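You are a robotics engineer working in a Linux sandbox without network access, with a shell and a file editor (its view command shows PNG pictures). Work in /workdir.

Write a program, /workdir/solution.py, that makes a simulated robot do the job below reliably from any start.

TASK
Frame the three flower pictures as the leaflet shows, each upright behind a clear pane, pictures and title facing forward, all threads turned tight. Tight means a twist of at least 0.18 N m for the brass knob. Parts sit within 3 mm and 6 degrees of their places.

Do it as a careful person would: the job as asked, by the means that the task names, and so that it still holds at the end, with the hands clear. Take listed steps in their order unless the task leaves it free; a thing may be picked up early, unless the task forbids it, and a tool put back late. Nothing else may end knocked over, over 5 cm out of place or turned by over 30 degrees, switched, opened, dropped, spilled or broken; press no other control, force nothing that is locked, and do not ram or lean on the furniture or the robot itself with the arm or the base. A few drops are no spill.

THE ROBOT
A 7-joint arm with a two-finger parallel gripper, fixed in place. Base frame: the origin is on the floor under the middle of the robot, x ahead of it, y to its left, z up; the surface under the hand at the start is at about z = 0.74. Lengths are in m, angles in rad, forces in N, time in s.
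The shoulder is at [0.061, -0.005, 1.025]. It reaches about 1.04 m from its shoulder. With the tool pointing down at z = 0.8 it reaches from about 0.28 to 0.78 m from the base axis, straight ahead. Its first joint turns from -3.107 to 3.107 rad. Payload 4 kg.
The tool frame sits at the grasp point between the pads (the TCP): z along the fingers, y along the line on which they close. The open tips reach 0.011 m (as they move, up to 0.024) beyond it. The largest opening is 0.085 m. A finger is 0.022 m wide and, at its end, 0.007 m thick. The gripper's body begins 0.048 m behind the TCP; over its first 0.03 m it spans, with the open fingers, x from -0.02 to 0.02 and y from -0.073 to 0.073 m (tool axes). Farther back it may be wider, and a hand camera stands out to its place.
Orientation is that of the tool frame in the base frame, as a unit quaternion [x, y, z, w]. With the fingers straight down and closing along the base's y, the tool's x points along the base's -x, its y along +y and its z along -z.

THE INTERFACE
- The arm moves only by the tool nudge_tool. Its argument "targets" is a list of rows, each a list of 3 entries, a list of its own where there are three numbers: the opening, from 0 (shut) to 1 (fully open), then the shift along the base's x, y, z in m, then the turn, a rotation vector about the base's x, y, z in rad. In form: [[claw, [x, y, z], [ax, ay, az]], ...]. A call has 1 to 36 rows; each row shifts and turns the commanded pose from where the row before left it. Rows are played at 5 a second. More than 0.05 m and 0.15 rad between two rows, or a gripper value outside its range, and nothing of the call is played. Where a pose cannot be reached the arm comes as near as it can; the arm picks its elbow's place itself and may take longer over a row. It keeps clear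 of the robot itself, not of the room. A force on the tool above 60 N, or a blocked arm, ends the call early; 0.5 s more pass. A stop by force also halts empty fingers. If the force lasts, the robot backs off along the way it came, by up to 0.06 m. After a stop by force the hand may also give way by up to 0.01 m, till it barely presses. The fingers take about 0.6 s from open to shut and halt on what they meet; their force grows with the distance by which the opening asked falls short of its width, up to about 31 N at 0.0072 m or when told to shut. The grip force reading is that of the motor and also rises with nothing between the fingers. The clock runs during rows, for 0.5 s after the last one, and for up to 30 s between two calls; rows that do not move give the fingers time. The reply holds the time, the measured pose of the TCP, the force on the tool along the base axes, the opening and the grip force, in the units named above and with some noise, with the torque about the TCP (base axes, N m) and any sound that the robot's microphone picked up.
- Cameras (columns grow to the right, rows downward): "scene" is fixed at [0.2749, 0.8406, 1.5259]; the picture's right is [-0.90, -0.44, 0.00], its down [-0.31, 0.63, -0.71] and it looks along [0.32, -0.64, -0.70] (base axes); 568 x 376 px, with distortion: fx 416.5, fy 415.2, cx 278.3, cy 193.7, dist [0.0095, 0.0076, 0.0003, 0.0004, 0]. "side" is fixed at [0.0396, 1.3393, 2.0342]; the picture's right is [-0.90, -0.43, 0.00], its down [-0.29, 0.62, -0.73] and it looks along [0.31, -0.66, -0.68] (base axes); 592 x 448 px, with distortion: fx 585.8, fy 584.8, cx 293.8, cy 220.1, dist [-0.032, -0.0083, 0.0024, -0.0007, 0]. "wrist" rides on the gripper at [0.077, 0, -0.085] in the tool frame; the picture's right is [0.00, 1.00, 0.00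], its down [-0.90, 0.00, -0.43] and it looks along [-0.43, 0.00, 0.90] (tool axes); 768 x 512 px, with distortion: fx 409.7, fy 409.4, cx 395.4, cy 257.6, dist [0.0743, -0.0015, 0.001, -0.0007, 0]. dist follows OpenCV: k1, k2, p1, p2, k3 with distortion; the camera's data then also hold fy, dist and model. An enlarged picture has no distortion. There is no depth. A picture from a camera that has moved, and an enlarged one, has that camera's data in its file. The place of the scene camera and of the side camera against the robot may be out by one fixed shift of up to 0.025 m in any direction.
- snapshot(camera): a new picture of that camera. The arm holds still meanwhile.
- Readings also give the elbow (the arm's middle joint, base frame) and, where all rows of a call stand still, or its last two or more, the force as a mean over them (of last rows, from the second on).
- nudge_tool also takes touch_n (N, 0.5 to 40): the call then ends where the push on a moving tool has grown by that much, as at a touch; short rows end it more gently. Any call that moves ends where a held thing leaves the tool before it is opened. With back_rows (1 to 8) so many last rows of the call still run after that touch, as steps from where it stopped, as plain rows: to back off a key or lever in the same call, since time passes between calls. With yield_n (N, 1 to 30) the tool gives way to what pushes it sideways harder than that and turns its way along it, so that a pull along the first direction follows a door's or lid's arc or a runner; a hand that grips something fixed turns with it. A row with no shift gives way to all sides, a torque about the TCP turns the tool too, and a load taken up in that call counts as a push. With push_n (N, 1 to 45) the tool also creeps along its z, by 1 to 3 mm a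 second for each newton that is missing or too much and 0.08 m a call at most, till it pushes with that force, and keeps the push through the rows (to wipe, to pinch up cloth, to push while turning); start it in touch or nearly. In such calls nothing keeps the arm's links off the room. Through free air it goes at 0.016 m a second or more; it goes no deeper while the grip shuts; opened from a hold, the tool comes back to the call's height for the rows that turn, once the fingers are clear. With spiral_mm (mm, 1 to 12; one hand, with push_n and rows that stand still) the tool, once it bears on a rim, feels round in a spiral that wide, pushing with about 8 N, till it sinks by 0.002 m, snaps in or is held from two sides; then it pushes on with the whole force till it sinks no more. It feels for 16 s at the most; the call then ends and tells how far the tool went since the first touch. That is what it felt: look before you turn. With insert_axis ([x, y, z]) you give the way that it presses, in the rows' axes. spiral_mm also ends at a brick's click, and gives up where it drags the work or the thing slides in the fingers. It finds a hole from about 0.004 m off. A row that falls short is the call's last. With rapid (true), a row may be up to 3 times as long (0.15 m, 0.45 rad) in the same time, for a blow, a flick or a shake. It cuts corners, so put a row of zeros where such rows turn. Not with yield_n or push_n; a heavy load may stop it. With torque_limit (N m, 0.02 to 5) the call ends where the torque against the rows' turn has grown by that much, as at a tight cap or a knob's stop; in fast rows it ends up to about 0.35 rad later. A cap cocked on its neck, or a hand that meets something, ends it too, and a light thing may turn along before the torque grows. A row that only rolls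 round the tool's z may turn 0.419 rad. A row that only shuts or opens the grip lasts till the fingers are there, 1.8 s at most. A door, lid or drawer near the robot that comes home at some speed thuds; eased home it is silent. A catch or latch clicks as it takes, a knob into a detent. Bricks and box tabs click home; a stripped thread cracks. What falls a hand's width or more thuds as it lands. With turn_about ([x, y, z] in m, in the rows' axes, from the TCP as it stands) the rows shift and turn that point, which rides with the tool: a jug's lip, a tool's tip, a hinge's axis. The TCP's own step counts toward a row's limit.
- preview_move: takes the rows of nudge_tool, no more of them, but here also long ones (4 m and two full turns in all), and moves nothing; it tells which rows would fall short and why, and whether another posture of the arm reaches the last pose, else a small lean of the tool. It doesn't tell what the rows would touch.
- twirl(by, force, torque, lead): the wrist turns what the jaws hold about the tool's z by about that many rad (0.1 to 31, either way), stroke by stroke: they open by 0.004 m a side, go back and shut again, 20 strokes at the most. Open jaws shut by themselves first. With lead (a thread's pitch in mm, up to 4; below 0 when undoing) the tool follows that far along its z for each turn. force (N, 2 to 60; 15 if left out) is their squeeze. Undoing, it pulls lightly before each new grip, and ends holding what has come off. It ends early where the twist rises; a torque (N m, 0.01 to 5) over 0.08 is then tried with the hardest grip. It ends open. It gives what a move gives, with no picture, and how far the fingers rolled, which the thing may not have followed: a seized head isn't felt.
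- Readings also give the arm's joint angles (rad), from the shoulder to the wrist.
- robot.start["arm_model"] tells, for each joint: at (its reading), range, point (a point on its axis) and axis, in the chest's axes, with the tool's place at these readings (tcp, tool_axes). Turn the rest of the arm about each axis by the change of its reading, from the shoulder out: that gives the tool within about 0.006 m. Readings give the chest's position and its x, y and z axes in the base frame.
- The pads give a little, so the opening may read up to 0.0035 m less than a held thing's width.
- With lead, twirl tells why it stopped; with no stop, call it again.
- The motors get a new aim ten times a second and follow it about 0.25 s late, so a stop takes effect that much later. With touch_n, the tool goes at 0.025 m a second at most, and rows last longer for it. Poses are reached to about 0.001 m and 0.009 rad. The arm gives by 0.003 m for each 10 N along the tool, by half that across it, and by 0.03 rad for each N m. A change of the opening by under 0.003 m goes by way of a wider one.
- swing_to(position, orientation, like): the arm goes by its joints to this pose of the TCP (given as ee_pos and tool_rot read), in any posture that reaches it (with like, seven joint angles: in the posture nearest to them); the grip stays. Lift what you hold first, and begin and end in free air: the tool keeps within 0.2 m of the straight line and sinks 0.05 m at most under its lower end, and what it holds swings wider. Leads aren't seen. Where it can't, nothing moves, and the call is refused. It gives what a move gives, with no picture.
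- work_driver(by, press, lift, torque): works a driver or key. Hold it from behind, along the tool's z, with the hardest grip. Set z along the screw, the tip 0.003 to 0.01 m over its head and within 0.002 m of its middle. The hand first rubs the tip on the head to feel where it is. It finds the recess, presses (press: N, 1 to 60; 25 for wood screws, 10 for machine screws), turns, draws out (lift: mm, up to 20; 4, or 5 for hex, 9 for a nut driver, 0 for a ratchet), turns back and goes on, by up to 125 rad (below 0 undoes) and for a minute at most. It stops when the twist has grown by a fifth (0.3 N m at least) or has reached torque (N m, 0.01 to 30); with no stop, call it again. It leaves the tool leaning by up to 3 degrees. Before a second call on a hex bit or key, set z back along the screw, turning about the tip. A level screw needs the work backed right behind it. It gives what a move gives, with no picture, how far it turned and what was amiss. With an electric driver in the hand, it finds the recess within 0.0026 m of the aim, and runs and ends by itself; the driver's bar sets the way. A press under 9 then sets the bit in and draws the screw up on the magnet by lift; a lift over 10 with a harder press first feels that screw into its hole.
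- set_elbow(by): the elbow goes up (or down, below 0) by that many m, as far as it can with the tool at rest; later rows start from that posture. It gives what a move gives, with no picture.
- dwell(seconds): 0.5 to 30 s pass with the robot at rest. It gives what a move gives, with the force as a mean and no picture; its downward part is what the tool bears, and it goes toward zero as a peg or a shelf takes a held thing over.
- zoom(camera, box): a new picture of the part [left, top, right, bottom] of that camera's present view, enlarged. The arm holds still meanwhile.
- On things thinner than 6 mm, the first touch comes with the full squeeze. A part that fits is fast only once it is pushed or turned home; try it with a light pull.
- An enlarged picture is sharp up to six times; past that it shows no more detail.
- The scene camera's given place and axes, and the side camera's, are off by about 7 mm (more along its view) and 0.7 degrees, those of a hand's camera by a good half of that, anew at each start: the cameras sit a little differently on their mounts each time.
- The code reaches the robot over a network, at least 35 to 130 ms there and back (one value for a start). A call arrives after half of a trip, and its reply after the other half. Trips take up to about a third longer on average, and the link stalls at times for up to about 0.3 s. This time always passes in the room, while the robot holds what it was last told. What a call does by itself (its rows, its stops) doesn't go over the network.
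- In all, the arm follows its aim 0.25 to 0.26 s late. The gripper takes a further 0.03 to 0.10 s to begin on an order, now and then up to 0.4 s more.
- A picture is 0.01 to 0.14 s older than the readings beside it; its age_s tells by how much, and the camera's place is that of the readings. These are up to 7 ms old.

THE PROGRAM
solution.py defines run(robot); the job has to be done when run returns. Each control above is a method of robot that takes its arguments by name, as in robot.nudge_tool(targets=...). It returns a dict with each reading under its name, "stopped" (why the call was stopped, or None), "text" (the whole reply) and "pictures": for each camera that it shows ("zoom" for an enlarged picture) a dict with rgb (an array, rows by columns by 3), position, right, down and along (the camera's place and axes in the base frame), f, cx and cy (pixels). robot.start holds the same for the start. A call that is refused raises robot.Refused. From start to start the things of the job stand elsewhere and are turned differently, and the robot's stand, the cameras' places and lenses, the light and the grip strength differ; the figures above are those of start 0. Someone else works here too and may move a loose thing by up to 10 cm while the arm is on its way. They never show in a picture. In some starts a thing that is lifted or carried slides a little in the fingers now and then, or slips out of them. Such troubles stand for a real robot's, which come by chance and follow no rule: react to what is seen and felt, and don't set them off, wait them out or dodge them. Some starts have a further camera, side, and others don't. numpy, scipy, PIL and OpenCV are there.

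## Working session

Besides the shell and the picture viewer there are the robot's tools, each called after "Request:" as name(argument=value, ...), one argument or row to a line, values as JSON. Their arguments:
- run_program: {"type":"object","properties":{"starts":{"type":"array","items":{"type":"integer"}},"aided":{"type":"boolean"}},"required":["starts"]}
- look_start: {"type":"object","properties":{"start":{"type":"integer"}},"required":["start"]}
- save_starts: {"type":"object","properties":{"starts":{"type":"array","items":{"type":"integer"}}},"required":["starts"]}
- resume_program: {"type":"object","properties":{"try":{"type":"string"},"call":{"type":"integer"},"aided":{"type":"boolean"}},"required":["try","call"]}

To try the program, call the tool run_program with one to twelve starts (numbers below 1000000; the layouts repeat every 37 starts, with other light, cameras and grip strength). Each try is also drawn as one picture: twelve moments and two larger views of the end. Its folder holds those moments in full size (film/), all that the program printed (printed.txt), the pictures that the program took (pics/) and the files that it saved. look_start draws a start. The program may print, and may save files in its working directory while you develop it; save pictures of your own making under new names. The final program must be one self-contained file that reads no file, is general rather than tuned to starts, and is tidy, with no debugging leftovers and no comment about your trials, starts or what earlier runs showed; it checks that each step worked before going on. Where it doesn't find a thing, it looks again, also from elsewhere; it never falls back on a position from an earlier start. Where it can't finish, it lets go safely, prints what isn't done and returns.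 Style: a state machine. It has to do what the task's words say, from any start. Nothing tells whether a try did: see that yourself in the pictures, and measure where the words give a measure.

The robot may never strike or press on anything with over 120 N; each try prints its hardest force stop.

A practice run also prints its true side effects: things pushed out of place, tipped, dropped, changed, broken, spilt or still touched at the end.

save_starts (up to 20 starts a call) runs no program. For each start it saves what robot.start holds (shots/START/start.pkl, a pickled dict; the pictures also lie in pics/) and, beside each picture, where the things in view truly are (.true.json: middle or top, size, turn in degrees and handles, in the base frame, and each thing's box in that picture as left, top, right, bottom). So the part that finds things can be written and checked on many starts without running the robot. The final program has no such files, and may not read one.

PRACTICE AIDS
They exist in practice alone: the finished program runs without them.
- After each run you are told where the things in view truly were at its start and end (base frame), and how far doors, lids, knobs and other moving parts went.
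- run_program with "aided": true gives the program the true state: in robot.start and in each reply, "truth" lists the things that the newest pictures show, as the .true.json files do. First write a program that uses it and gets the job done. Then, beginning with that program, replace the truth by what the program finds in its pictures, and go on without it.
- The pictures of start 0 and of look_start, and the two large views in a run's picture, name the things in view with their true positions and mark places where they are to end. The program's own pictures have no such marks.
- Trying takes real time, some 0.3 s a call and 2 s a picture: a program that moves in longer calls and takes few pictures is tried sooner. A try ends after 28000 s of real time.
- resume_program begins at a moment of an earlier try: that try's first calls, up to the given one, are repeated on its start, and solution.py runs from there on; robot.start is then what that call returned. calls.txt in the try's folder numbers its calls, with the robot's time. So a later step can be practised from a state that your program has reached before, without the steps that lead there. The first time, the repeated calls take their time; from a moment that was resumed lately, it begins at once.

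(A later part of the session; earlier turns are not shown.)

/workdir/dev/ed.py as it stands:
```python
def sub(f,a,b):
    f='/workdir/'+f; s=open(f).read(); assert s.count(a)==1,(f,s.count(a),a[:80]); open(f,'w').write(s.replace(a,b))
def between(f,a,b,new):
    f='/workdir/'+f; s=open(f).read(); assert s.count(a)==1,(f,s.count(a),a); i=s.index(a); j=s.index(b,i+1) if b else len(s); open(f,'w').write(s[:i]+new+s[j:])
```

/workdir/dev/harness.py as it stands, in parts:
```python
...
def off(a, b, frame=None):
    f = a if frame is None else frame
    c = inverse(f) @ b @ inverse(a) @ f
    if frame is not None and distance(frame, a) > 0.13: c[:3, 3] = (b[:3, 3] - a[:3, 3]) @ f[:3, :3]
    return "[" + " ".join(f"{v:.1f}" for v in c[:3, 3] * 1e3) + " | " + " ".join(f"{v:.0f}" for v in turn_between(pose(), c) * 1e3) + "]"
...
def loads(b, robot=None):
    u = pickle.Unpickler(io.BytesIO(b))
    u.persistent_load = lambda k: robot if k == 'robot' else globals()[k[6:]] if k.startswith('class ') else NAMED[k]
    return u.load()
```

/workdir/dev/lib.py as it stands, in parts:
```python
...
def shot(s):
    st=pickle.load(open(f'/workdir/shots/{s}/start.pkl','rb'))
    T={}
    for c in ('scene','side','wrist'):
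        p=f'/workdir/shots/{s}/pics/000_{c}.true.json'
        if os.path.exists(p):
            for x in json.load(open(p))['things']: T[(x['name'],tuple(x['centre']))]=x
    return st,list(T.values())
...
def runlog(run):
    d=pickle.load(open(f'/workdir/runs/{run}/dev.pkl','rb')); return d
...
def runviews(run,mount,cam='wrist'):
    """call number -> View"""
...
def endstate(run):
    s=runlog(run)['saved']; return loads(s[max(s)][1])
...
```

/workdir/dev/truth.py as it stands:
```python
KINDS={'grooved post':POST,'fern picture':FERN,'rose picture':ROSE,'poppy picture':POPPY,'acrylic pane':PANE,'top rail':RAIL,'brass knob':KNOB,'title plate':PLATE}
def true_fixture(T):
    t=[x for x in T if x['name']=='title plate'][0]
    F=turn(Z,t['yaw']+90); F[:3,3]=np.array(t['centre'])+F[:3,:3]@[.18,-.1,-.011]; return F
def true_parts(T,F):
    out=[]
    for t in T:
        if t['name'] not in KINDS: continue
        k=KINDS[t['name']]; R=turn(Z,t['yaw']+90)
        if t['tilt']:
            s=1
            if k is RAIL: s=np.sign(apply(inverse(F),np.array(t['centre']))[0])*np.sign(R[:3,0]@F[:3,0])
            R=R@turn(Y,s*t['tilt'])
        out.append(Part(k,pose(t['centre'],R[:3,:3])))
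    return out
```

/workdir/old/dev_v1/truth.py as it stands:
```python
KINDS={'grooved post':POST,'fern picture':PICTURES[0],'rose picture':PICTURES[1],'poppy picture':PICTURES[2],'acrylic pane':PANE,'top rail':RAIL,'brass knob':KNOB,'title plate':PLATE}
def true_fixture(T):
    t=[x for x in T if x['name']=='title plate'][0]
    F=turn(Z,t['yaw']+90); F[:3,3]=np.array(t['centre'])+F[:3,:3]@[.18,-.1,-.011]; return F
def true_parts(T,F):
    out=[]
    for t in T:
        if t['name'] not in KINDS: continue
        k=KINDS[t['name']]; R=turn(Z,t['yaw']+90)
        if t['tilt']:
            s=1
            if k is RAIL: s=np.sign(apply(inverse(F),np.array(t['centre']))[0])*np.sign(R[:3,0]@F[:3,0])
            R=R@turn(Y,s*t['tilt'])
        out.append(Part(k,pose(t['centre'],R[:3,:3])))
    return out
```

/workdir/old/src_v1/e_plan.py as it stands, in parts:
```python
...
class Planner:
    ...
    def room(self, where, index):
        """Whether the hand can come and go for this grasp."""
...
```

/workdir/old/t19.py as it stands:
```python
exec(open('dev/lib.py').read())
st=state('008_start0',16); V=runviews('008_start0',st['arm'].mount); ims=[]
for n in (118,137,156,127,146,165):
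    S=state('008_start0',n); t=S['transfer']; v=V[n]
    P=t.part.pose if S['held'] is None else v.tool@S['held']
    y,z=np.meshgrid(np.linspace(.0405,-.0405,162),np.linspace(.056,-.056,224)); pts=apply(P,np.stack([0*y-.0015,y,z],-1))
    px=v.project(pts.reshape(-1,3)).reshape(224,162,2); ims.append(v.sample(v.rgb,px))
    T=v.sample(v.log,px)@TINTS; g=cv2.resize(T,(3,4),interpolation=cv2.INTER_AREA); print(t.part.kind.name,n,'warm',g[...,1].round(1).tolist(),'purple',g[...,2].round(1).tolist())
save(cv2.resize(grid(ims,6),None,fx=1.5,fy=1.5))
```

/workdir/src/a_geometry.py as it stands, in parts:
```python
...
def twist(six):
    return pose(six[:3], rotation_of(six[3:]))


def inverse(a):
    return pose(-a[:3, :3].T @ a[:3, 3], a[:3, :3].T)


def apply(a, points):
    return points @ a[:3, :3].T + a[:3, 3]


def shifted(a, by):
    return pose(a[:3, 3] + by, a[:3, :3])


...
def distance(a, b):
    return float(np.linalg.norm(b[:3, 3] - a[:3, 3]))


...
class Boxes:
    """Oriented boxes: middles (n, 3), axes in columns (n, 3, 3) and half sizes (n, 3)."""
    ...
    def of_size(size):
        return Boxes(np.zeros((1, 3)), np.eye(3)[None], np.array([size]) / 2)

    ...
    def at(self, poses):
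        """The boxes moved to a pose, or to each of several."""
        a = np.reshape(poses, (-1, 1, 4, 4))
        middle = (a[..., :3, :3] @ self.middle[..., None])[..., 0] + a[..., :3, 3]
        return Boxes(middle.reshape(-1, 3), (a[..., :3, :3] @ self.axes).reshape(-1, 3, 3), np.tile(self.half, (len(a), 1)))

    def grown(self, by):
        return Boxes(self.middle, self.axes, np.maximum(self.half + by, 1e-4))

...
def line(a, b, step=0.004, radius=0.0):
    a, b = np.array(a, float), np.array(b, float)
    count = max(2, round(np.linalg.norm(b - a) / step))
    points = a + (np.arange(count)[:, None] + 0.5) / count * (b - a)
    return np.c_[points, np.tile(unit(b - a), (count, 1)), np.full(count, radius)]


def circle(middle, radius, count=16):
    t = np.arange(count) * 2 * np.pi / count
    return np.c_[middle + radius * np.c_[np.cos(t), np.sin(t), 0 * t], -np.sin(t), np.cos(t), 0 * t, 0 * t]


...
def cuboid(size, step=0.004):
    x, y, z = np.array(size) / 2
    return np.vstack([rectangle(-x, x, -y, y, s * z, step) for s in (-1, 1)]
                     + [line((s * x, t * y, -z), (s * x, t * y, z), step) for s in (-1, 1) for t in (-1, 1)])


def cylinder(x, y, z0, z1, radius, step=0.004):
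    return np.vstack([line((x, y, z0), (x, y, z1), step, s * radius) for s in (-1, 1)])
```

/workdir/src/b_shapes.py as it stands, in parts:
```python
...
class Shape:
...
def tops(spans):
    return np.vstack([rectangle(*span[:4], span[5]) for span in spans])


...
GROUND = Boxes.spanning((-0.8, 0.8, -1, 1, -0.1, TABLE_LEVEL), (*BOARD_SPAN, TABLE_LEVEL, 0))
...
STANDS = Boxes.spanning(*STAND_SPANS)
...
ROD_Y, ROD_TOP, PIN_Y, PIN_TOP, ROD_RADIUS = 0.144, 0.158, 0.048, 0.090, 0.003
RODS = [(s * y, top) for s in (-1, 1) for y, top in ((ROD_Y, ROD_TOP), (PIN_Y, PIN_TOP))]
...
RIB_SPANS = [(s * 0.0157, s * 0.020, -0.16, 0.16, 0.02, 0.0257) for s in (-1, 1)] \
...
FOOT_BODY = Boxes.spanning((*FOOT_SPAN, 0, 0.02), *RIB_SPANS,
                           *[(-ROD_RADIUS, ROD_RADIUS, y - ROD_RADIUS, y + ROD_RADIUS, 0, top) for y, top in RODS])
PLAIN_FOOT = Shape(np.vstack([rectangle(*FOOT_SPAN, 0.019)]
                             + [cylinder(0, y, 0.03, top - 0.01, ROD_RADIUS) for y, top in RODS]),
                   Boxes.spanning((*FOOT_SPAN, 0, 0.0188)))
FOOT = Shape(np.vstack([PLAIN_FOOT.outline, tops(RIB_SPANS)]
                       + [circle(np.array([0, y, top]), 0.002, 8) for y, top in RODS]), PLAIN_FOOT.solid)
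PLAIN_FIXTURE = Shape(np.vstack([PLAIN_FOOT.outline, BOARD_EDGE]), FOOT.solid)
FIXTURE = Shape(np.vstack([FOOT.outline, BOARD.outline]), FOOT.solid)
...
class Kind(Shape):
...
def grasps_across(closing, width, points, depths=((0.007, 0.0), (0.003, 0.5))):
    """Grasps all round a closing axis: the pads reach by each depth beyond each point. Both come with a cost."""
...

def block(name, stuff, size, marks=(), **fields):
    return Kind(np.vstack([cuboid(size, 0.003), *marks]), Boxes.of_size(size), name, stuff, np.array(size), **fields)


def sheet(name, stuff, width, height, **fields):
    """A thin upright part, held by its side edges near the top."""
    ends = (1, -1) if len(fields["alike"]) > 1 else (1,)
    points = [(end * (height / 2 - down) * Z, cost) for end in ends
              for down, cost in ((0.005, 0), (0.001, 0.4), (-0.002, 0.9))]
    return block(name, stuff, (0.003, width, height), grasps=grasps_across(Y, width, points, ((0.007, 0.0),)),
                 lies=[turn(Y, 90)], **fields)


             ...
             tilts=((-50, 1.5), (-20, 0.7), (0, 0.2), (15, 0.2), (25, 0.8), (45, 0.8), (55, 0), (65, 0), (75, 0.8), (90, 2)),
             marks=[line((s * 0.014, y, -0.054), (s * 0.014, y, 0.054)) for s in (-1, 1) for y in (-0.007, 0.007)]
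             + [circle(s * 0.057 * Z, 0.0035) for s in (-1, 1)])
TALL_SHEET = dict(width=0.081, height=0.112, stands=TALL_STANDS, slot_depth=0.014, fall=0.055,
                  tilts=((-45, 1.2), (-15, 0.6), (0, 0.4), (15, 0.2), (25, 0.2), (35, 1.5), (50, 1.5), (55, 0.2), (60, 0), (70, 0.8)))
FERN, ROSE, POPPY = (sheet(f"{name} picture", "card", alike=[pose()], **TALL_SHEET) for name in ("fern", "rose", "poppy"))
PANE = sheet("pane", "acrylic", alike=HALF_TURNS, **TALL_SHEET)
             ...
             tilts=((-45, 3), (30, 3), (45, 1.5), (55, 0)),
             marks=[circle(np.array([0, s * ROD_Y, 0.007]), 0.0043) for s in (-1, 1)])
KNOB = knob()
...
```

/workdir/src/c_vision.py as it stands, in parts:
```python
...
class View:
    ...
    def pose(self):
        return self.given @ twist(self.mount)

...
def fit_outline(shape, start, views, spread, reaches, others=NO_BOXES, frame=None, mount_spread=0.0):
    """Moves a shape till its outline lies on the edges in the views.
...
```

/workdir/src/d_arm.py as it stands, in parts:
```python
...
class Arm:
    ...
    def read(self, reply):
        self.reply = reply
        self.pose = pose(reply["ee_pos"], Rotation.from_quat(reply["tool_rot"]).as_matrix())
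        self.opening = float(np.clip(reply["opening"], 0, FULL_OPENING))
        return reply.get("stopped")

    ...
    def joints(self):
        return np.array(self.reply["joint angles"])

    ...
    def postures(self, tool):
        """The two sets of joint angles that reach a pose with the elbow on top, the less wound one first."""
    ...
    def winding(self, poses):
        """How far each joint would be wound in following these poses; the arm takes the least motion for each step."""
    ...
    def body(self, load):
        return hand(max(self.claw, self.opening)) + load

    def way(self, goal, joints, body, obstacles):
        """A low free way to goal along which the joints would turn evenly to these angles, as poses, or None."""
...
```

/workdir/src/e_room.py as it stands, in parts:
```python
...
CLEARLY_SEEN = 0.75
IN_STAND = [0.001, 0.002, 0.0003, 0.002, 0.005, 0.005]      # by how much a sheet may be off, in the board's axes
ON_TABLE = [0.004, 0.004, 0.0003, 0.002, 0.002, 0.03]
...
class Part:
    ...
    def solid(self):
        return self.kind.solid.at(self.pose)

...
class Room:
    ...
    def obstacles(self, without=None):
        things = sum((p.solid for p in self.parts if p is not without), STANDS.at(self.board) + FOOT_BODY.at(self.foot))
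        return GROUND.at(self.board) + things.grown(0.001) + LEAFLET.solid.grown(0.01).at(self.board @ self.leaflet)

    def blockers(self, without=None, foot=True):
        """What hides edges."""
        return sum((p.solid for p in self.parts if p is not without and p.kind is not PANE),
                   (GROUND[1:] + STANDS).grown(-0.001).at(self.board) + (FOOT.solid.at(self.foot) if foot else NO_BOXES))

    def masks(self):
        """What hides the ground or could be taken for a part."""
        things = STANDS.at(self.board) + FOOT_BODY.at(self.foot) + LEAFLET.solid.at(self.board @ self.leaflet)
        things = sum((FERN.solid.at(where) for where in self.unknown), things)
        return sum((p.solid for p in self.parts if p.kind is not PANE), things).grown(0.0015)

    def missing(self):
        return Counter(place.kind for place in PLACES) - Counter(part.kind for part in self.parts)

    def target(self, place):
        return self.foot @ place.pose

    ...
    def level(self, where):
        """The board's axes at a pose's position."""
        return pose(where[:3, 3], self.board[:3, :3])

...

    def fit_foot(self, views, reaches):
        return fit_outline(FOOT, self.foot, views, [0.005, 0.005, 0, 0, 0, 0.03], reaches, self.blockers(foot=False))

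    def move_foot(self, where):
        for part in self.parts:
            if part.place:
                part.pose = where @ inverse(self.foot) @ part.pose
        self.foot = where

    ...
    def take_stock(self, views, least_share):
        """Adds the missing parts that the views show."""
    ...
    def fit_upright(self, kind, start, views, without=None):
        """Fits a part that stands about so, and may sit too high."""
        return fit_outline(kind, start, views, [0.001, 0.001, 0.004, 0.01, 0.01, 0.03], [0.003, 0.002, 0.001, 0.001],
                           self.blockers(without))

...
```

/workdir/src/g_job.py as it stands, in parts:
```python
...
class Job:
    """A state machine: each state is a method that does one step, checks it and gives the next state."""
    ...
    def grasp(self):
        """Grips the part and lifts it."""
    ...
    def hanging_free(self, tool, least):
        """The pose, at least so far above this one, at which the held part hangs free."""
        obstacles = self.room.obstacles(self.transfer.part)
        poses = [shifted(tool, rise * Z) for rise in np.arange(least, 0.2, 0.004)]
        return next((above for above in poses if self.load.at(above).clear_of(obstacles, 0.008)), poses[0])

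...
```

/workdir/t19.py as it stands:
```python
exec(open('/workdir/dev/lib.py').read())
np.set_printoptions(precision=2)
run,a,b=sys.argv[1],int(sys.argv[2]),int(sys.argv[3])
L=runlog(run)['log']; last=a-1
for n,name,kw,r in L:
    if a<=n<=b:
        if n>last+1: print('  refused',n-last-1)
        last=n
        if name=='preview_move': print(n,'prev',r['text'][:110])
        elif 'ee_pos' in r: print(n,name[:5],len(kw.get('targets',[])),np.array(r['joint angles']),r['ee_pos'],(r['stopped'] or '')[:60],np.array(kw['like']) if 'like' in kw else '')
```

View /workdir/pics/m.png

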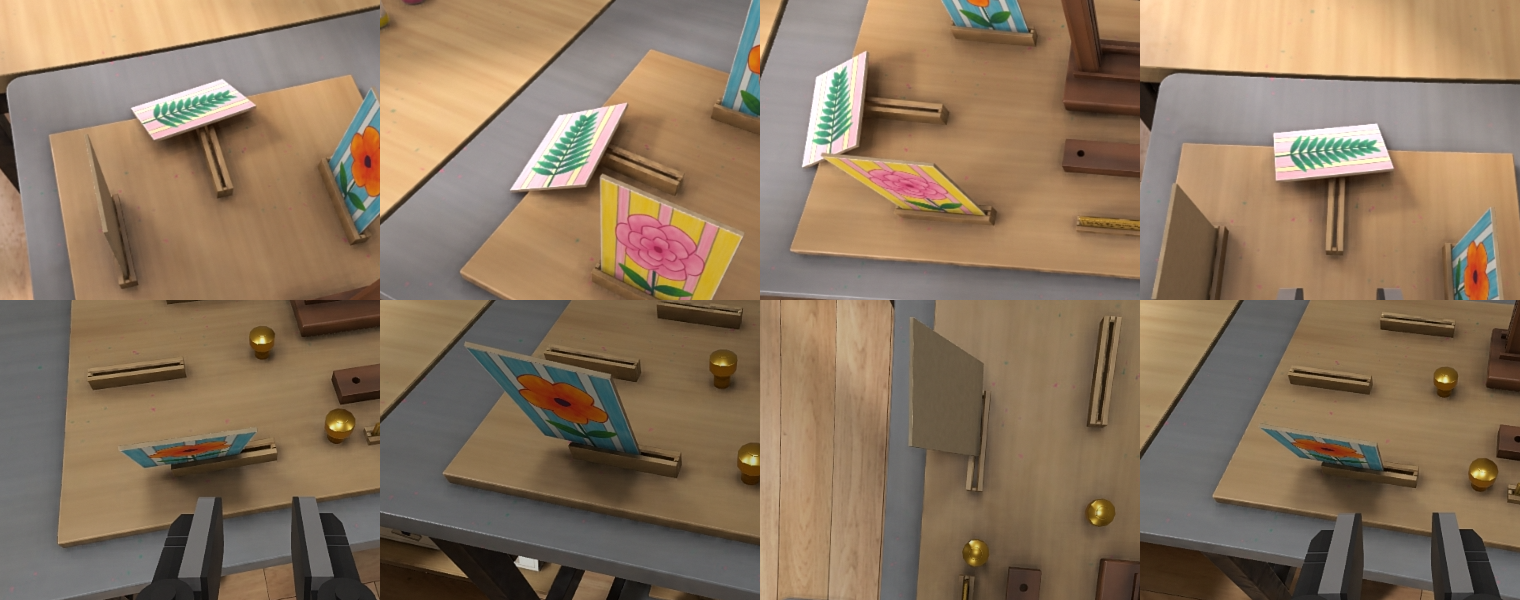

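```bash
cd /workdir && cat > t34.py <<'E'
exec(open('dev/lib.py').read())
for run in sys.argv[1:]:
    d=runlog(run); ks=sorted(d['saved']); out=[]
    log={c[0]:c for c in d['log']}
    for a,b in zip(ks,ks[1:]):
        if d['saved'][a][0]=='carry':
            S=loads(d['saved'][a][1]); calls=[log[i] for i in range(a+1,b+1)]
            ts=[c[3]['time'] for c in [log[a]]+calls if 'time' in c[3]]
            sw=sum(c[1]=='swing_to' for c in calls); rows=sum(len(c[2]['targets']) for c in calls if c[1]=='nudge_tool')
            out.append(f"{S['transfer'].part.kind.name[:4]}{'' if S['transfer'].place else '*'}:{ts[-1]-ts[0]:.0f}s/{rows}r{'/SW'*sw}")
    print(run,' '.join(out))
E
python t34.py 019_start{0,1,3,4,6,7,8,9,10}; python t19.py 019_start7 250 257 | cut -c1-200; python t19.py 019_start6 213 220 | cut -c1-200
```

```text
019_start0 post:19s/34r/SW/SW/SW/SW/SW post:9s/36r post:8s/33r post:7s/31r fern:4s/16r rose:7s/28r popp:4s/18r pane:4s/16r pane:4s/14r pane:3s/10r top *:2s/5r top :5s/14r knob:7s/29r knob:5s/22r titl:6s/26r
019_start1 post:18s/28r/SW/SW/SW/SW/SW post:7s/29r post*:2s/14r post*:11s/46r post:4s/16r post*:24s/40r/SW/SW post:3s/13r fern:7s/30r rose:4s/18r popp:4s/14r pane:5s/21r pane:5s/19r
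019_start3 post:19s/30r/SW/SW/SW/SW/SW post:9s/36r post:8s/33r post*:12s/48r post:10s/38r fern:9s/37r rose:4s/15r popp:5s/19r pane:5s/21r pane:5s/20r pane:4s/14r top *:2s/5r top :4s/17r knob:4s/17r knob:6s/23r titl:6s/26r
019_start4 post:6s/25r post:19s/37r/SW/SW post:8s/32r post:9s/37r fern:9s/37r rose:8s/32r popp:6s/27r pane:6s/24r pane:4s/18r pane:4s/16r top :16s/25r/SW/SW knob:6s/24r
019_start6 post:20s/34r/SW/SW/SW/SW/SW post:8s/32r post*:13s/51r post:4s/18r post*:13s/54r post:5s/18r fern:4s/27r
019_start7 top *:9s/34r post:3s/13r post:8s/29r post:20s/37r/SW/SW/SW/SW/SW post:8s/33r post*:21s/38r/SW/SW/SW/SW/SW post:5s/21r fern:5s/20r rose:4s/15r popp*:10s/36r
019_start8 post:19s/34r/SW/SW/SW/SW/SW post:8s/32r post*:10s/38r post:5s/19r post*:8s/33r post:4s/15r fern:6s/25r rose:8s/31r popp:4s/17r pane:4s/17r pane:4s/17r pane:4s/14r top *:2s/6r top :5s/21r knob:6s/26r knob:4s/15r titl:3s/10r
019_start9 post:7s/29r post:22s/41r/SW/SW post*:13s/54r post*:13s/53r post:5s/21r post:6s/28r fern:4s/17r rose:8s/33r popp:7s/28r pane:4s/18r pane:4s/16r pane:3s/11r top *:2s/7r top :5s/20r knob:4s/13r knob:5s/19r titl:3s/12r titl*:2s/8r titl:3s/11r
019_start10 post:19s/30r/SW/SW/SW/SW/SW post:4s/30r post:19s/33r/SW/SW post*:17s/64r/SW post*:21s/71r/SW post:4s/16r post*:13s/57r post*:9s/36r post:5s/20r fern:10s/38r rose:4s/15r popp:4s/15r pane:6s/24r pane:5s/22r pane:4s/18r top :5s/13r knob:3s/12r knob:5s/19r titl:3s/11r
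250 nudge 6 [ 1.31  1.25  0.32  1.07  1.39  0.91 -2.25] [0.6064, 0.583, 0.8706]  
251 nudge 4 [ 1.28  1.27  0.32  1.03  1.38  0.9  -2.22] [0.6233, 0.5844, 0.8682]  
252 nudge 4 [ 1.25  1.29  0.32  0.99  1.38  0.89 -2.21] [0.6382, 0.584, 0.8628]  
253 nudge 3 [ 1.23  1.31  0.32  0.96  1.38  0.87 -2.19] [0.65, 0.5835, 0.8605]  
254 nudge 2 [ 1.23  1.31  0.32  0.96  1.38  0.87 -2.19] [0.6498, 0.5837, 0.8608]  
255 nudge 7 [ 1.23  1.25  0.32  0.98  1.37  0.87 -2.15] [0.6499, 0.5837, 0.8903]  
256 prev every row is in reach
257 nudge 36 [ 1.84  1.23  0.85  1.27  0.73  0.83 -2.04] [0.4303, 0.5967, 0.9183] stopped in row 36: the held thing left the tool; the command 
213 nudge 6 [ 1.7   1.18  0.76  1.13  0.47  0.81 -1.73] [0.4516, 0.6152, 0.8833]  
214 nudge 4 [ 1.67  1.2   0.76  1.11  0.47  0.8  -1.72] [0.4656, 0.6155, 0.8761]  
215 nudge 4 [ 1.64  1.22  0.76  1.09  0.47  0.78 -1.72] [0.4805, 0.6162, 0.8663]  
216 nudge 3 [ 1.62  1.23  0.76  1.09  0.47  0.76 -1.72] [0.491, 0.6143, 0.8616]  
217 nudge 2 [ 1.62  1.23  0.76  1.09  0.47  0.76 -1.72] [0.491, 0.6143, 0.8616]  
218 nudge 7 [ 1.62  1.18  0.76  1.09  0.47  0.79 -1.68] [0.4908, 0.6137, 0.8918]  
219 prev every row is in reach
220 nudge 27 [ 1.26  0.8   0.26  1.32  0.31  0.26 -1.15] [0.4607, 0.6822, 0.9488] stopped in row 13: the held thing left the tool; the command 
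```

```bash
cd /workdir && cat > t35.py <<'E'
exec(open('dev/lib.py').read())
for run in sys.argv[1:]:
    d=runlog(run); ks=sorted(d['saved'])
    log={c[0]:c for c in d['log']}
    for a,b in zip(ks,ks[1:]):
        if d['saved'][a][0]=='carry' and any(log[i][1]=='swing_to' for i in range(a+1,b+1)):
            S=loads(d['saved'][a][1]); job=Job.__new__(Job); job.__dict__=S; arm,t,room=job.arm,job.transfer,job.room
            tool=t.target@inverse(job.held); goal=job.hanging_free(tool,t.entry+.02); obs=room.obstacles(t.part)
            print(run,a,t.part.kind.name,'tilt',t.grasp.tilt,'now',arm.joints.round(1),'nominal',[p.round(1) for p in arm.postures(arm.pose)])
            for j in arm.postures(goal):
                w=arm.way(goal,j,arm.body(job.load),obs)
                print('    goal',j.round(1),None if not w else (len(w),arm.winding([*w,tool]).round(1)))
E
python t35.py 019_start{0,1,4,7,9,10} | cut -c1-200
```

```text
019_start0 43 post tilt 75 now [ 0.4  0.8  0.4  1.6 -0.4  1.1  0.2] nominal [array([ 0.1,  0.8,  0. ,  1.6, -0. ,  1.1, -0.1]), array([ 0.1,  0.8,  0. ,  1.6,  3.1, -1.1,  3. ])]
    goal [ 1.   0.9  0.   1.6 -1.2 -1.   0.6] (28, array([1.7, 1.6, 1.4, 1.7, 1.1, 1.2, 0.5]))
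    goal [ 1.   0.9  0.   1.6  1.9  1.  -2.5] (24, array([1.6, 1.7, 1.3, 1.8, 0.4, 1.1, 1.4]))
019_start1 56 post tilt 75 now [-0.6  0.6  0.2  1.9 -0.2  0.9  0.1] nominal [array([-0.7,  0.6,  0. ,  1.9, -0. ,  0.9, -0. ]), array([-0.7,  0.6,  0. ,  1.9,  3.1, -0.9,  3.1])]
    goal [ 0.4  0.6  0.   2.  -1.4 -1.1  0.5] (29, array([1.2, 1.6, 1.5, 2. , 0.2, 1. , 1.5]))
    goal [ 0.4  0.6  0.   2.   1.8  1.1 -2.6] (23, array([1.2, 1.6, 1.5, 2.1, 0.7, 0.9, 2.1]))
019_start1 186 post tilt 90 now [-0.7  0.5  0.4  2.1 -0.4  0.6  0.6] nominal [array([-1. ,  0.5,  0. ,  2.1, -0. ,  0.6,  0.2]), array([-1. ,  0.5,  0. ,  2.1, -0. , -0.6, -2.9])]
    goal [-2.1  1.2  0.   2.3  1.8 -1.5  0.4] (37, array([2.4, 1.3, 0.7, 2.4, 1.5, 1.1, 3.5]))
    goal [-2.1  1.2  0.   2.3 -1.4  1.5 -2.8] (32, array([1.5, 1.5, 0.8, 2.3, 1.5, 2.3, 2.6]))
019_start4 84 post tilt 80 now [ 0.   0.7 -0.2  1.6  0.1  1.  -0.2] nominal [array([ 0.1,  0.7,  0. ,  1.6, -0. ,  1. , -0.1]), array([ 0.1,  0.7,  0. ,  1.6,  3.1, -1. ,  3. ])]
    goal [ 1.   0.8  0.   1.9 -1.1 -1.2  0.4] (31, array([1.8, 1.6, 1.4, 2. , 0.5, 1. , 1.2]))
    goal [ 1.   0.8  0.   1.9  2.   1.2 -2.8] (25, array([1.3, 1.1, 0.5, 2. , 2.1, 1. , 3.2]))
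019_start4 335 top rail tilt 55 now [-0.3  1.3 -1.1  1.9  1.2  0.1  0.3] nominal [array([ 0.3,  0.9,  0. ,  1.9,  1.4, -0.9, -0.4]), array([ 0.3,  0.9,  0. ,  1.9, -1.7,  0.9,  2.8])]
    goal [-0.   0.8  0.   1.4 -1.   1.2  2.1] None
    goal [-0.   0.8  0.   1.4  2.1 -1.2 -1. ] (16, array([0.7, 1.2, 1. , 2.2, 2.5, 1. , 1.2]))
019_start7 97 post tilt 75 now [ 0.1  0.7 -0.2  1.7  0.   1.  -0.3] nominal [array([ 0.3,  0.7,  0. ,  1.7, -0.1,  1. , -0.2]), array([ 0.3,  0.7,  0. ,  1.7,  3.1, -1. ,  2.9])]
    goal [ 1.   0.9  0.   1.9 -1.1 -1.1  0.3] (28, array([1.7, 1.5, 1.3, 1.9, 0.7, 1. , 0.9]))
    goal [ 1.   0.9  0.   1.9  2.   1.1 -2.8] (25, array([1.4, 1.2, 0.6, 2. , 2.1, 1. , 3.2]))
019_start7 150 post tilt 80 now [ 0.5  0.8  0.8  1.6 -0.6  1.1  0.5] nominal [array([ 0. ,  0.7,  0. ,  1.6, -0. ,  1. , -0. ]), array([ 0. ,  0.7,  0. ,  1.6,  3.1, -1. ,  3.1])]
    goal [ 1.4  1.   0.   2.1 -1.4 -1.4  0. ] (34, array([2.2, 1.7, 1.3, 2.2, 1.4, 1.1, 0.5]))
    goal [ 1.4  1.   0.   2.1  1.7  1.4 -3.1] (34, array([2.2, 1.7, 1.5, 2.1, 0.6, 1.3, 1.3]))
019_start9 85 post tilt 75 now [-0.2  0.7  0.1  1.7  0.   1.   0.2] nominal [array([-0.2,  0.7,  0. ,  1.7,  0.1,  1. ,  0.2]), array([-0.2,  0.7,  0. ,  1.7, -3.1, -1. , -3. ])]
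    goal [ 0.9  0.9  0.   2.  -1.  -1.2  0.2] (34, array([1.7, 1.6, 1.4, 2.1, 0.3, 1.1, 1.3]))
    goal [ 0.9  0.9  0.   2.   2.1  1.2 -2.9] (32, array([1.3, 1.2, 0.7, 2. , 2.2, 1.2, 3.4]))
019_start10 49 post tilt 75 now [-0.1  0.7  0.4  1.7 -0.2  1.   0.5] nominal [array([-0.3,  0.7,  0. ,  1.7,  0.1,  1. ,  0.2]), array([-0.3,  0.7,  0. ,  1.7, -3.1, -1. , -2.9])]
    goal [ 1.1  0.6  0.   2.  -1.3 -1.1  0.5] (34, array([1.9, 1.6, 1.5, 2. , 0.4, 1.1, 1.6]))
    goal [ 1.1  0.6  0.   2.   1.9  1.1 -2.6] (29, array([1.9, 1.7, 1.5, 2. , 0.6, 1.1, 1.9]))
019_start10 139 post tilt 80 now [ 0.3  0.7  0.6  1.8 -0.4  0.9  0.5] nominal [array([-0.1,  0.6,  0. ,  1.8,  0. ,  0.8,  0.1]), array([-0.1,  0.6,  0. ,  1.8, -3.1, -0.8, -3.1])]
    goal [ 1.   0.8  0.   2.3 -1.  -1.3  0.1] (35, array([1.8, 1.4, 1.4, 2.3, 0.6, 1.1, 1. ]))
    goal [ 1.   0.8  0.   2.3  2.1  1.3 -3. ] (31, array([1.8, 1.6, 1.5, 2.3, 0.4, 1. , 1.3]))
019_start10 164 post tilt 90 now [ 0.3  0.6  0.7  2.  -0.6  0.7  0.8] nominal [array([-0.2,  0.6,  0. ,  2. , -0. ,  0.6,  0.2]), array([-0.2,  0.6,  0. ,  2. ,  3.1, -0.6, -2.9])]
    goal [-1.2  1.2  0.   2.2  1.7 -1.5  0.3] (38, array([1.7, 1.3, 1. , 2.4, 1.5, 0.9, 3.4]))
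    goal [-1.2  1.2  0.   2.2 -1.5  1.5 -2.8] (34, array([0.6, 1.5, 1. , 2.3, 1.6, 2.4, 2.8]))
019_start10 186 post tilt 90 now [ 0.1  0.6 -0.1  2.   0.1  0.6 -0.1] nominal [array([ 0.2,  0.6,  0. ,  2. , -0. ,  0.6,  0. ]), array([ 0.2,  0.6,  0. ,  2. ,  3.1, -0.6, -3.1])]
    goal [ 1.1  1.2  0.   2.2 -1.9 -1.5 -0.2] (30, array([2.1, 2. , 1.4, 2.4, 0.4, 0.7, 1.7]))
    goal [1.1 1.2 0.  2.2 1.2 1.5 2.9] (29, array([0.7, 1.4, 0.6, 2.2, 1.4, 2.1, 2.7]))
```

```bash
cd /workdir && cp -r src old/src_019
python - <<'E'
exec(open('/workdir/dev/ed.py').read())
# --- shapes
sub('src/b_shapes.py','''FOOT = Shape(np.vstack([PLAIN_FOOT.outline, tops(RIB_SPANS)]
                       + [circle(np.array([0, y, top]), 0.002, 8) for y, top in RODS]), PLAIN_FOOT.solid)''',
'''FOOT = Shape(np.vstack([PLAIN_FOOT.outline, tops(RIB_SPANS)]
                       + [cylinder(0, y, top - 0.009, top - 0.002, ROD_RADIUS, 0.001) for y, top in RODS]
                       + [circle(np.array([0, y, top]), 0.002, 8) for y, top in RODS]), PLAIN_FOOT.solid)''')
sub('src/b_shapes.py','''def block(name, stuff, size, marks=(), **fields):
    return Kind(np.vstack([cuboid(size, 0.003), *marks]), Boxes.of_size(size), name, stuff, np.array(size), **fields)


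def sheet(name, stuff, width, height, **fields):
    """A thin upright part, held by its side edges near the top."""''','''def block(name, stuff, size, outlines, **fields):
    return Kind(np.vstack(outlines), Boxes.of_size(size), name, stuff, np.array(size), **fields)


def sheet(name, stuff, width, height, margin=0.0, **fields):
    """A thin upright part, held by its side edges near the top. The print on its front leaves a margin."""
    outline = cuboid((0.003, width, height), 0.003)
    outline[outline[:, 0] < -0.00149, 1] *= 1 - 2 * margin / width''')
sub('src/b_shapes.py','''    return block(name, stuff, (0.003, width, height), grasps=grasps_across(Y, width, points, ((0.007, 0.0),)),
                 lies''','''    return block(name, stuff, (0.003, width, height), [outline], grasps=grasps_across(Y, width, points, ((0.007, 0.0),)),
                 lies''')
sub('src/b_shapes.py','''             marks=[line((s * 0.014, y, -0.054), (s * 0.014, y, 0.054)) for s in (-1, 1) for y in (-0.007, 0.007)]
             + [circle(s * 0.057 * Z, 0.0035) for s in (-1, 1)])''','''             outlines=[cuboid((0.028, 0.014, 0.114), 0.002)] + [circle(s * 0.057 * Z, 0.0035) for s in (-1, 1)]
             + [line((x, y, -0.053), (x, y, 0.053), 0.003) for x in (-0.014, 0.014) for y in (-0.011, 0.011)])''')
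sub('src/b_shapes.py','''sheet(f"{name} picture", "card", alike=[pose()], **TALL_SHEET) for name in ("fern", "rose", "poppy"))''','''sheet(f"{name} picture", "card", alike=[pose()], margin=0.0006, **TALL_SHEET)
                     for name in ("fern", "rose", "poppy"))''')
sub('src/b_shapes.py','''             marks=[circle(np.array([0, s * ROD_Y, 0.007]), 0.0043) for s in (-1, 1)])''','''             outlines=[cuboid((0.032, 0.324, 0.014), 0.003)] + [circle(np.array([0, s * ROD_Y, 0.007]), 0.0043) for s in (-1, 1)])''')
# --- room
between('src/e_room.py','    def blockers(self','    def masks(self)','''    def blockers(self, without=None, frame=True):
        """What hides edges."""
        ground = (GROUND[1:] + STANDS).grown(-0.001).at(self.board)
        return sum((p.solid for p in self.parts if p is not without and p.kind is not PANE and (frame or not p.place)),
                   ground + FOOT_BODY.grown(-0.0008).at(self.foot) if frame else ground)

''')
between('src/e_room.py','    def fit_foot(self','    def move_foot(self','''    def frame(self):
        """The foot with the parts that sit on it, as one shape."""
        places = [p.place for p in self.parts if p.place and p.kind is not PANE]
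        outlines = [p.kind.outline + np.r_[p.pose[:3, 3], 0, 0, 0, 0] for p in places if p.kind.stuff == "walnut"]
        return Shape(np.vstack([FOOT.outline, *outlines]), sum((p.kind.solid.at(p.pose) for p in places), FOOT.solid))

    def fit_foot(self, views, tries=1):
        """The foot's pose and the share seen; after the first try it is sought ever farther from where it was."""
        frame, blockers, random, fits = self.frame(), self.blockers(frame=False), np.random.default_rng(0), []
        spread = np.array([0.005, 0.005, 0, 0, 0, 0.03])
        for far in np.linspace(0, 3, tries):
            start = max(fits, key=lambda fit: fit[1])[0] if len(fits) % 2 else self.foot
            reaches = [0.01, 0.006, 0.004] * (far > 0) + [0.003, 0.002, 0.001]
            fits.append(fit_outline(frame, start @ twist(far * spread * random.uniform(-1, 1, 6)), views, spread, reaches, blockers))
            if fits[-1][1] > CLEARLY_SEEN:
                break
        where, share = max(fits, key=lambda fit: fit[1])
        return fit_outline(Shape(FOOT.outline, frame.solid), where, views, spread / 5, [0.001] * 2, blockers)[0], share

''')
E
cat > t36.py <<'E'
exec(open('dev/lib.py').read())
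# foot fits at check_foot and verify against the surveyed board (foot has not moved there)
rng=np.random.default_rng(1)
for run in sys.argv[1:]:
    d=runlog(run); ks=sorted(d['saved']); E=endstate(run); V=runviews(run,E['arm'].mount); outs=[]; ver=[]
    for a,b in zip(ks,ks[1:]):
        nm=d['saved'][a][0]
        if nm in('check_foot','verify') and a<{'019_start19':570,'019_start4':450}.get(run,9999):
            r=loads(d['saved'][a][1])['room']; r.move_foot(r.board); vs=[V[k] for k in V if a<k<=b]
            if not vs: continue
            t0=time.time(); w,s=r.fit_foot(vs,1); e=max(np.linalg.norm(apply(w,y*Y)-apply(r.board,y*Y)) for y in(-ROD_Y,ROD_Y))*1e3
            if nm=='verify': ver.append(f'{s:.2f}/{e:.1f}'); continue
            o=f'{a} n={sum(p.place is not None for p in r.parts)} {s:.2f}/{e:.1f} |'
            for sc in (1,2,3):
                r.move_foot(r.board@twist(sc*np.array([.005,.005,0,0,0,.03])*rng.choice([-1,1],6)*rng.uniform(.5,1,6))); t0=time.time()
                w,s=r.fit_foot(vs,24); e=max(np.linalg.norm(apply(w,y*Y)-apply(r.board,y*Y)) for y in(-ROD_Y,ROD_Y))*1e3
                o+=f' {s:.2f}/{e:.1f}/{time.time()-t0:.0f}s'
            outs.append(o)
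    print(run,' '.join(ver)); print('\n'.join('     '+o for o in outs))
E
python t36.py 019_start{0,4,9} & python t36.py 019_start{10,19,3} > /tmp/o2; wait; cat /tmp/o2
```

```text
Traceback (most recent call last):
  File "/workdir/t36.py", line 11, in <module>
    t0=time.time(); w,s=r.fit_foot(vs,1); e=max(np.linalg.norm(apply(w,y*Y)-apply(r.board,y*Y)) for y in(-ROD_Y,ROD_Y))*1e3
                        ~~~~~~~~~~^^^^^^
  File "/workdir/src/e_room.py", line 192, in fit_foot
    reaches = [0.01, 0.006, 0.004] * (far > 0) + [0.003, 0.002, 0.001]
              ~~~~~~~~~~~~~~~~~~~~~^~~~~~~~~~~
TypeError: can't multiply sequence by non-int of type 'numpy.bool'
Traceback (most recent call last):
  File "/workdir/t36.py", line 11, in <module>
    t0=time.time(); w,s=r.fit_foot(vs,1); e=max(np.linalg.norm(apply(w,y*Y)-apply(r.board,y*Y)) for y in(-ROD_Y,ROD_Y))*1e3
                        ~~~~~~~~~~^^^^^^
  File "/workdir/src/e_room.py", line 192, in fit_foot
    reaches = [0.01, 0.006, 0.004] * (far > 0) + [0.003, 0.002, 0.001]
              ~~~~~~~~~~~~~~~~~~~~~^~~~~~~~~~~
TypeError: can't multiply sequence by non-int of type 'numpy.bool'
```

```bash
cd /workdir && ls old && grep -n "def frame\|def fit_foot\|def blockers\|margin\|outlines=" src/b_shapes.py src/e_room.py | cut -c1-170 && python - <<'E'
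exec(open('/workdir/dev/ed.py').read())
sub('src/e_room.py','reaches = [0.01, 0.006, 0.004] * (far > 0) + [0.003, 0.002, 0.001]','reaches = ([0.01, 0.006, 0.004] if far else []) + [0.003, 0.002, 0.001]')
E
python t36.py 019_start{0,4,9} > /tmp/o1 2>&1 & cd /workdir && python t36.py 019_start{10,19,3} > /tmp/o2 2>&1; wait; cat /tmp/o1 /tmp/o2
```

```text
dev_v1
src_014
src_017
src_019
src_v1
t1.py
t10.py
t11.py
t12.py
t13.py
t14.py
t15.py
t16.py
t17.py
t18.py
t19.py
t2.py
t3.py
t4.py
t5.py
t6.py
t7.py
t8.py
t9.py
src/b_shapes.py:148:def sheet(name, stuff, width, height, margin=0.0, **fields):
src/b_shapes.py:149:    """A thin upright part, held by its side edges near the top. The print on its front leaves a margin."""
src/b_shapes.py:151:    outline[outline[:, 0] < -0.00149, 1] *= 1 - 2 * margin / width
src/b_shapes.py:178:             outlines=[cuboid((0.028, 0.014, 0.114), 0.002)] + [circle(s * 0.057 * Z, 0.0035) for s in (-1, 1)]
src/b_shapes.py:182:FERN, ROSE, POPPY = (sheet(f"{name} picture", "card", alike=[pose()], margin=0.0006, **TALL_SHEET)
src/b_shapes.py:191:             outlines=[cuboid((0.032, 0.324, 0.014), 0.003)] + [circle(np.array([0, s * ROD_Y, 0.007]), 0.0043) for s in (-1, 1)])
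src/e_room.py:36:    """The leaflet's pose in the board's frame and by how much its white margin stands out."""
src/e_room.py:127:    def blockers(self, without=None, frame=True):
src/e_room.py:180:    def frame(self):
src/e_room.py:186:    def fit_foot(self, views, tries=1):
019_start0 0.74/0.9 0.66/0.9 0.76/0.5 0.76/0.5 0.79/0.2 0.77/0.3 0.79/0.3 0.61/0.1 0.66/0.2 0.76/0.3 0.77/0.6 0.88/0.1 0.71/0.7 0.70/0.7 0.42/0.8

019_start4 0.68/0.8 0.65/0.7 0.57/0.8 0.72/0.3 0.76/1.0 0.64/0.7 0.69/1.0 0.72/0.5 0.57/0.7 0.68/0.5 0.88/0.5
     69 n=1 0.75/0.6 | 0.76/0.6/0s 0.76/0.6/0s 0.76/0.6/3s
     320 n=10 0.78/0.5 | 0.78/0.5/1s 0.79/0.5/4s 0.42/18.2/7s
019_start9 0.74/0.9 0.70/1.5 0.83/0.5 0.77/0.9 0.78/0.4 0.75/0.6 0.72/0.4 0.61/0.2 0.64/0.3 0.75/0.6 0.73/1.1 0.86/0.4 0.76/0.8 0.56/2.0 0.55/1.4
     61 n=0 0.74/0.5 | 0.75/0.5/4s 0.74/0.5/4s 0.74/0.5/4s
     141 n=2 0.79/0.5 | 0.79/0.5/0s 0.79/0.5/0s 0.50/3.7/5s
     561 n=13 0.83/1.2 | 0.83/1.2/0s 0.83/1.2/0s 0.83/1.2/3s
     625 n=13 0.80/1.5 | 0.80/1.5/0s 0.80/1.5/1s 0.80/1.5/2s
     657 n=14 0.82/1.4 | 0.82/1.4/0s 0.82/1.4/1s 0.82/1.4/2s
019_start10 0.65/0.9 0.76/0.8 0.75/2.5 0.79/0.3 0.61/0.7 0.69/0.9 0.70/0.6 0.68/0.9 0.67/0.7 0.70/0.5 0.61/0.8 0.73/0.5 0.88/0.9 0.41/0.4 0.67/1.7 0.64/0.8
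     105 n=1 0.72/0.5 | 0.73/0.5/4s 0.73/0.5/4s 0.72/0.5/4s
     204 n=2 0.69/0.2 | 0.69/0.2/5s 0.69/0.2/6s 0.69/0.2/6s
     650 n=13 0.65/0.8 | 0.65/0.8/7s 0.65/0.8/7s 0.39/18.6/7s
019_start19 0.74/0.8 0.79/0.9 0.70/0.5 0.64/0.8 0.75/0.7 0.80/0.3 0.78/0.7 0.79/0.4 0.84/0.2 0.60/0.4 0.81/0.3 0.00/0.0 0.82/0.5 0.74/3.5 0.83/0.5
     309 n=10 0.76/0.1 | 0.77/0.1/0s 0.77/0.1/0s 0.48/7.1/7s
     335 n=11 0.75/0.2 | 0.75/0.2/4s 0.75/0.2/3s 0.75/0.2/8s
     387 n=11 0.73/0.2 | 0.73/0.2/9s 0.73/0.2/10s 0.73/0.2/10s
     473 n=11 0.74/0.2 | 0.75/0.2/1s 0.75/0.2/3s 0.75/0.2/10s
019_start3 0.78/1.1 0.59/0.7 0.61/0.9 0.70/3.6 0.69/0.5 0.84/0.4 0.62/0.2 0.76/0.3 0.83/0.2 0.72/0.5 0.84/0.6 0.71/0.6 0.83/0.7 0.83/0.4 0.80/0.6 0.51/1.0
     149 n=3 0.79/0.4 | 0.79/0.4/1s 0.79/0.4/2s 0.79/0.4/4s
```

```bash
cd /workdir && cat > t37.py <<'E'
exec(open('dev/lib.py').read())
from collections import defaultdict
res=defaultdict(list)
for run in ['019_start%d'%i for i in (0,1,3,4,6,7,8,9,10,19)]:
    d=runlog(run); ks=sorted(d['saved']); E=endstate(run); V=runviews(run,E['arm'].mount)
    for a,b in zip(ks,ks[1:]):
        nm=d['saved'][a][0]; vs=[V[k] for k in V if a<k<=b]
        if nm not in('approach','verify') or not vs or (run=='019_start19' and a>300): continue
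        S=loads(d['saved'][a][1]); r,t=S['room'],S['transfer']; part=t.part; v=vs[0]; k=part.kind
        T=[np.array(x['centre']) for x in v.truth if KINDS.get(x['name']) is k]
        e=min((np.linalg.norm(c-part.pose[:3,3]-(0,0,.001)) for c in T),default=1)*1e3
        if nm=='approach':
            w,s=fit_outline(k,part.pose,[v],IN_STAND if part.in_stand else ON_TABLE,[.004,.003,.002,.001,.001],r.blockers(part),r.level(part.pose))
            res[nm,k.name.split()[-1],bool(e<3)].append((s,f"{s:.2f}({run[9:]}:{b},{e:.0f})"))
        else:
            w,s=r.fit_upright(k,t.target,[v],part); res[nm,k.name.split()[-1],bool(e<3)].append((s,f"{s:.2f}({run[9:]}:{b},{distance(w,t.target)*1e3:.0f})"))
            if distance(w,t.target)>.0025: print('far',run,b,k.name,round(s,2),off(t.target,w),e)
            lo=shifted(t.target,-.008*Z); w,s=r.fit_upright(k,lo,[v],part); s*=distance(w,lo)<.003; res['high',k.name.split()[-1],False].append((s,f"{s:.2f}"))
for key in sorted(res):
    x=sorted(res[key]); print(key,len(x),'median %.2f'%np.median([a for a,_ in x]),' '.join(b for _,b in (x[:5] if key[2] else x[::-1][:6])))
E
python t37.py
```

```text
far 019_start9 657 title plate 0.83 [-0.3 0.2 -2.8 | 0 -0 1] 1.9659837518008738
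('approach', 'knob', True) 11 median 0.83 0.72(9:352,0) 0.72(0:444,0) 0.80(10:534,1) 0.80(9:468,0) 0.81(8:469,1)
('approach', 'pane', False) 2 median 0.46 0.47(1:292,4) 0.46(1:374,3)
('approach', 'pane', True) 23 median 0.86 0.57(1:355,1) 0.58(10:402,0) 0.58(1:335,1) 0.61(19:238,0) 0.61(0:250,0)
('approach', 'picture', True) 36 median 0.82 0.54(19:159,1) 0.54(4:195,1) 0.54(8:212,1) 0.55(1:233,1) 0.60(3:203,1)
('approach', 'plate', True) 6 median 0.88 0.81(10:659,1) 0.81(9:634,1) 0.84(0:531,0) 0.93(3:528,0) 0.98(9:573,0)
('approach', 'post', False) 7 median 0.50 0.61(4:130,5) 0.61(4:154,5) 0.60(0:128,5) 0.50(19:114,5) 0.48(1:113,5) 0.33(1:101,5)
('approach', 'post', True) 61 median 0.82 0.46(8:93,1) 0.54(3:119,0) 0.55(7:144,2) 0.58(3:89,0) 0.64(4:101,1)
('approach', 'rail', False) 2 median 0.46 0.78(0:312,83) 0.14(0:330,83)
('approach', 'rail', True) 12 median 0.94 0.78(4:329,1) 0.78(9:331,0) 0.85(8:363,2) 0.90(0:340,1) 0.92(10:423,0)
('high', 'knob', False) 9 median 0.00 0.61 0.61 0.39 0.00 0.00 0.00
('high', 'pane', False) 23 median 0.88 1.00 1.00 1.00 1.00 1.00 1.00
('high', 'picture', False) 26 median 0.64 1.00 1.00 1.00 1.00 1.00 0.74
('high', 'plate', False) 6 median 0.66 0.84 0.73 0.68 0.64 0.63 0.00
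('high', 'post', False) 51 median 0.46 0.72 0.69 0.66 0.65 0.58 0.55
('high', 'rail', False) 11 median 0.00 0.00 0.00 0.00 0.00 0.00 0.00
('verify', 'knob', True) 9 median 0.82 0.69(10:531,0) 0.70(9:561,0) 0.81(8:466,1) 0.81(10:650,1) 0.82(8:559,1)
('verify', 'pane', True) 23 median 0.99 0.70(10:420,0) 0.71(1:352,0) 0.75(3:274,0) 0.79(19:254,0) 0.84(10:378,1)
('verify', 'picture', True) 26 median 0.99 0.78(4:234,0) 0.85(19:194,0) 0.86(9:229,1) 0.86(8:252,0) 0.91(9:209,1)
('verify', 'plate', True) 6 median 0.80 0.69(3:545,1) 0.73(10:675,1) 0.77(0:546,1) 0.83(9:657,3) 0.92(8:579,0)
('verify', 'post', True) 51 median 0.80 0.53(6:117,1) 0.55(1:201,1) 0.57(4:120,0) 0.60(9:189,0) 0.61(3:109,1)
('verify', 'rail', False) 1 median 0.76 0.76(0:327,1)
('verify', 'rail', True) 10 median 0.90 0.66(10:440,1) 0.81(9:348,0) 0.86(4:347,1) 0.86(8:378,1) 0.87(3:356,1)
```

```bash
cd /workdir && cat > t38.py <<'E'
exec(open('dev/lib.py').read())
QUIET=1
for run in sys.argv[1:]:
    d=runlog(run); ks=sorted(d['saved']); E=endstate(run); V=runviews(run,E['arm'].mount)
    a=min(k for k in ks if d['saved'][k][0] in('search','choose','approach')); r=loads(d['saved'][a][1])['room']
    vs=[V[k] for k in V if k<=a]; r.parts=[]; r.unknown=[]; t0=time.time(); r.take_stock(vs,.68)
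    tp=true_parts(shot(int(run.split('start')[1]))[1],r.board); out=[]
    for p in r.parts:
        q=min((q for q in tp if q.kind is p.kind),key=lambda q:distance(q.pose,p.pose)); e=(p.pose[:3,3]-q.pose[:3,3])@r.board[:3,:3]*1e3
        if np.linalg.norm(e)>2.5: out.append(f"{p.kind.name}@{apply(inverse(r.board),p.pose[:3,3]).round(3)} {e.round(1)}")
    print(run,len(vs),f'{time.time()-t0:.0f}s','missing',[k.name for k in r.missing().elements()],'; '.join(out))
E
python t38.py 019_start{0,1,3,4,6} 013_start{12,15,17} > /tmp/o1 2>&1 & cd /workdir && python t38.py 019_start{7,8,9,10,19} 013_start{18,2,5} > /tmp/o2 2>&1; wait; cat /tmp/o1 /tmp/o2; grep -h "ERR" runs/019_start*/notes.txt
```

```text
019_start0 8 13s missing ['post', 'knob'] 
019_start1 8 12s missing ['post', 'post', 'pane'] 
019_start3 8 10s missing ['post', 'post', 'post', 'fern picture', 'pane', 'pane', 'pane'] 
019_start4 8 14s missing ['post', 'knob'] post@[-0.153 -0.374  0.011] [-0.1 -4.4 -3.7]
019_start6 8 11s missing ['post', 'post', 'post', 'rose picture', 'pane', 'pane', 'pane'] 
Traceback (most recent call last):
  File "/workdir/t38.py", line 6, in <module>
    vs=[V[k] for k in V if k<=a]; r.parts=[]; r.unknown=[]; t0=time.time(); r.take_stock(vs,.68)
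                                                                            ~~~~~~~~~~~~^^^^^^^^
  File "/workdir/src/e_room.py", line 211, in take_stock
    self.find_placed(views, least_share)
    ~~~~~~~~~~~~~~~~^^^^^^^^^^^^^^^^^^^^
  File "/workdir/src/e_room.py", line 223, in find_placed
    for place in self.tried:
                 ^^^^^^^^^^
AttributeError: 'Room' object has no attribute 'tried'
019_start7 8 12s missing ['post', 'post'] 
019_start8 8 11s missing ['post'] 
019_start9 8 14s missing ['post'] post@[-0.153 -0.319  0.011] [-0.1 -4.4 -4. ]
019_start10 8 16s missing ['top rail', 'knob', 'title plate'] 
019_start19 8 10s missing ['post'] post@[-0.154 -0.311  0.014] [-0.6  3.6 -0.7]; post@[-0.153 -0.379  0.011] [ 0.5 -9.2 -3.7]
Traceback (most recent call last):
  File "/workdir/t38.py", line 6, in <module>
    vs=[V[k] for k in V if k<=a]; r.parts=[]; r.unknown=[]; t0=time.time(); r.take_stock(vs,.68)
                                                                            ~~~~~~~~~~~~^^^^^^^^
  File "/workdir/src/e_room.py", line 211, in take_stock
    self.find_placed(views, least_share)
    ~~~~~~~~~~~~~~~~^^^^^^^^^^^^^^^^^^^^
  File "/workdir/src/e_room.py", line 223, in find_placed
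    for place in self.tried:
                 ^^^^^^^^^^
AttributeError: 'Room' object has no attribute 'tried'
#34 t89    ERR post [ 0.3 -4.5 -4. ]
#47 t114    ERR post [-0.2 -5.1 -3. ]
#47 t114    ERR post [-0.1 -4.7 -3. ]
#36 t92    ERR post [ 0.4 -4.5 -3.7]
#34 t84    ERR post [-0.1 -4.1 -3.7]
```

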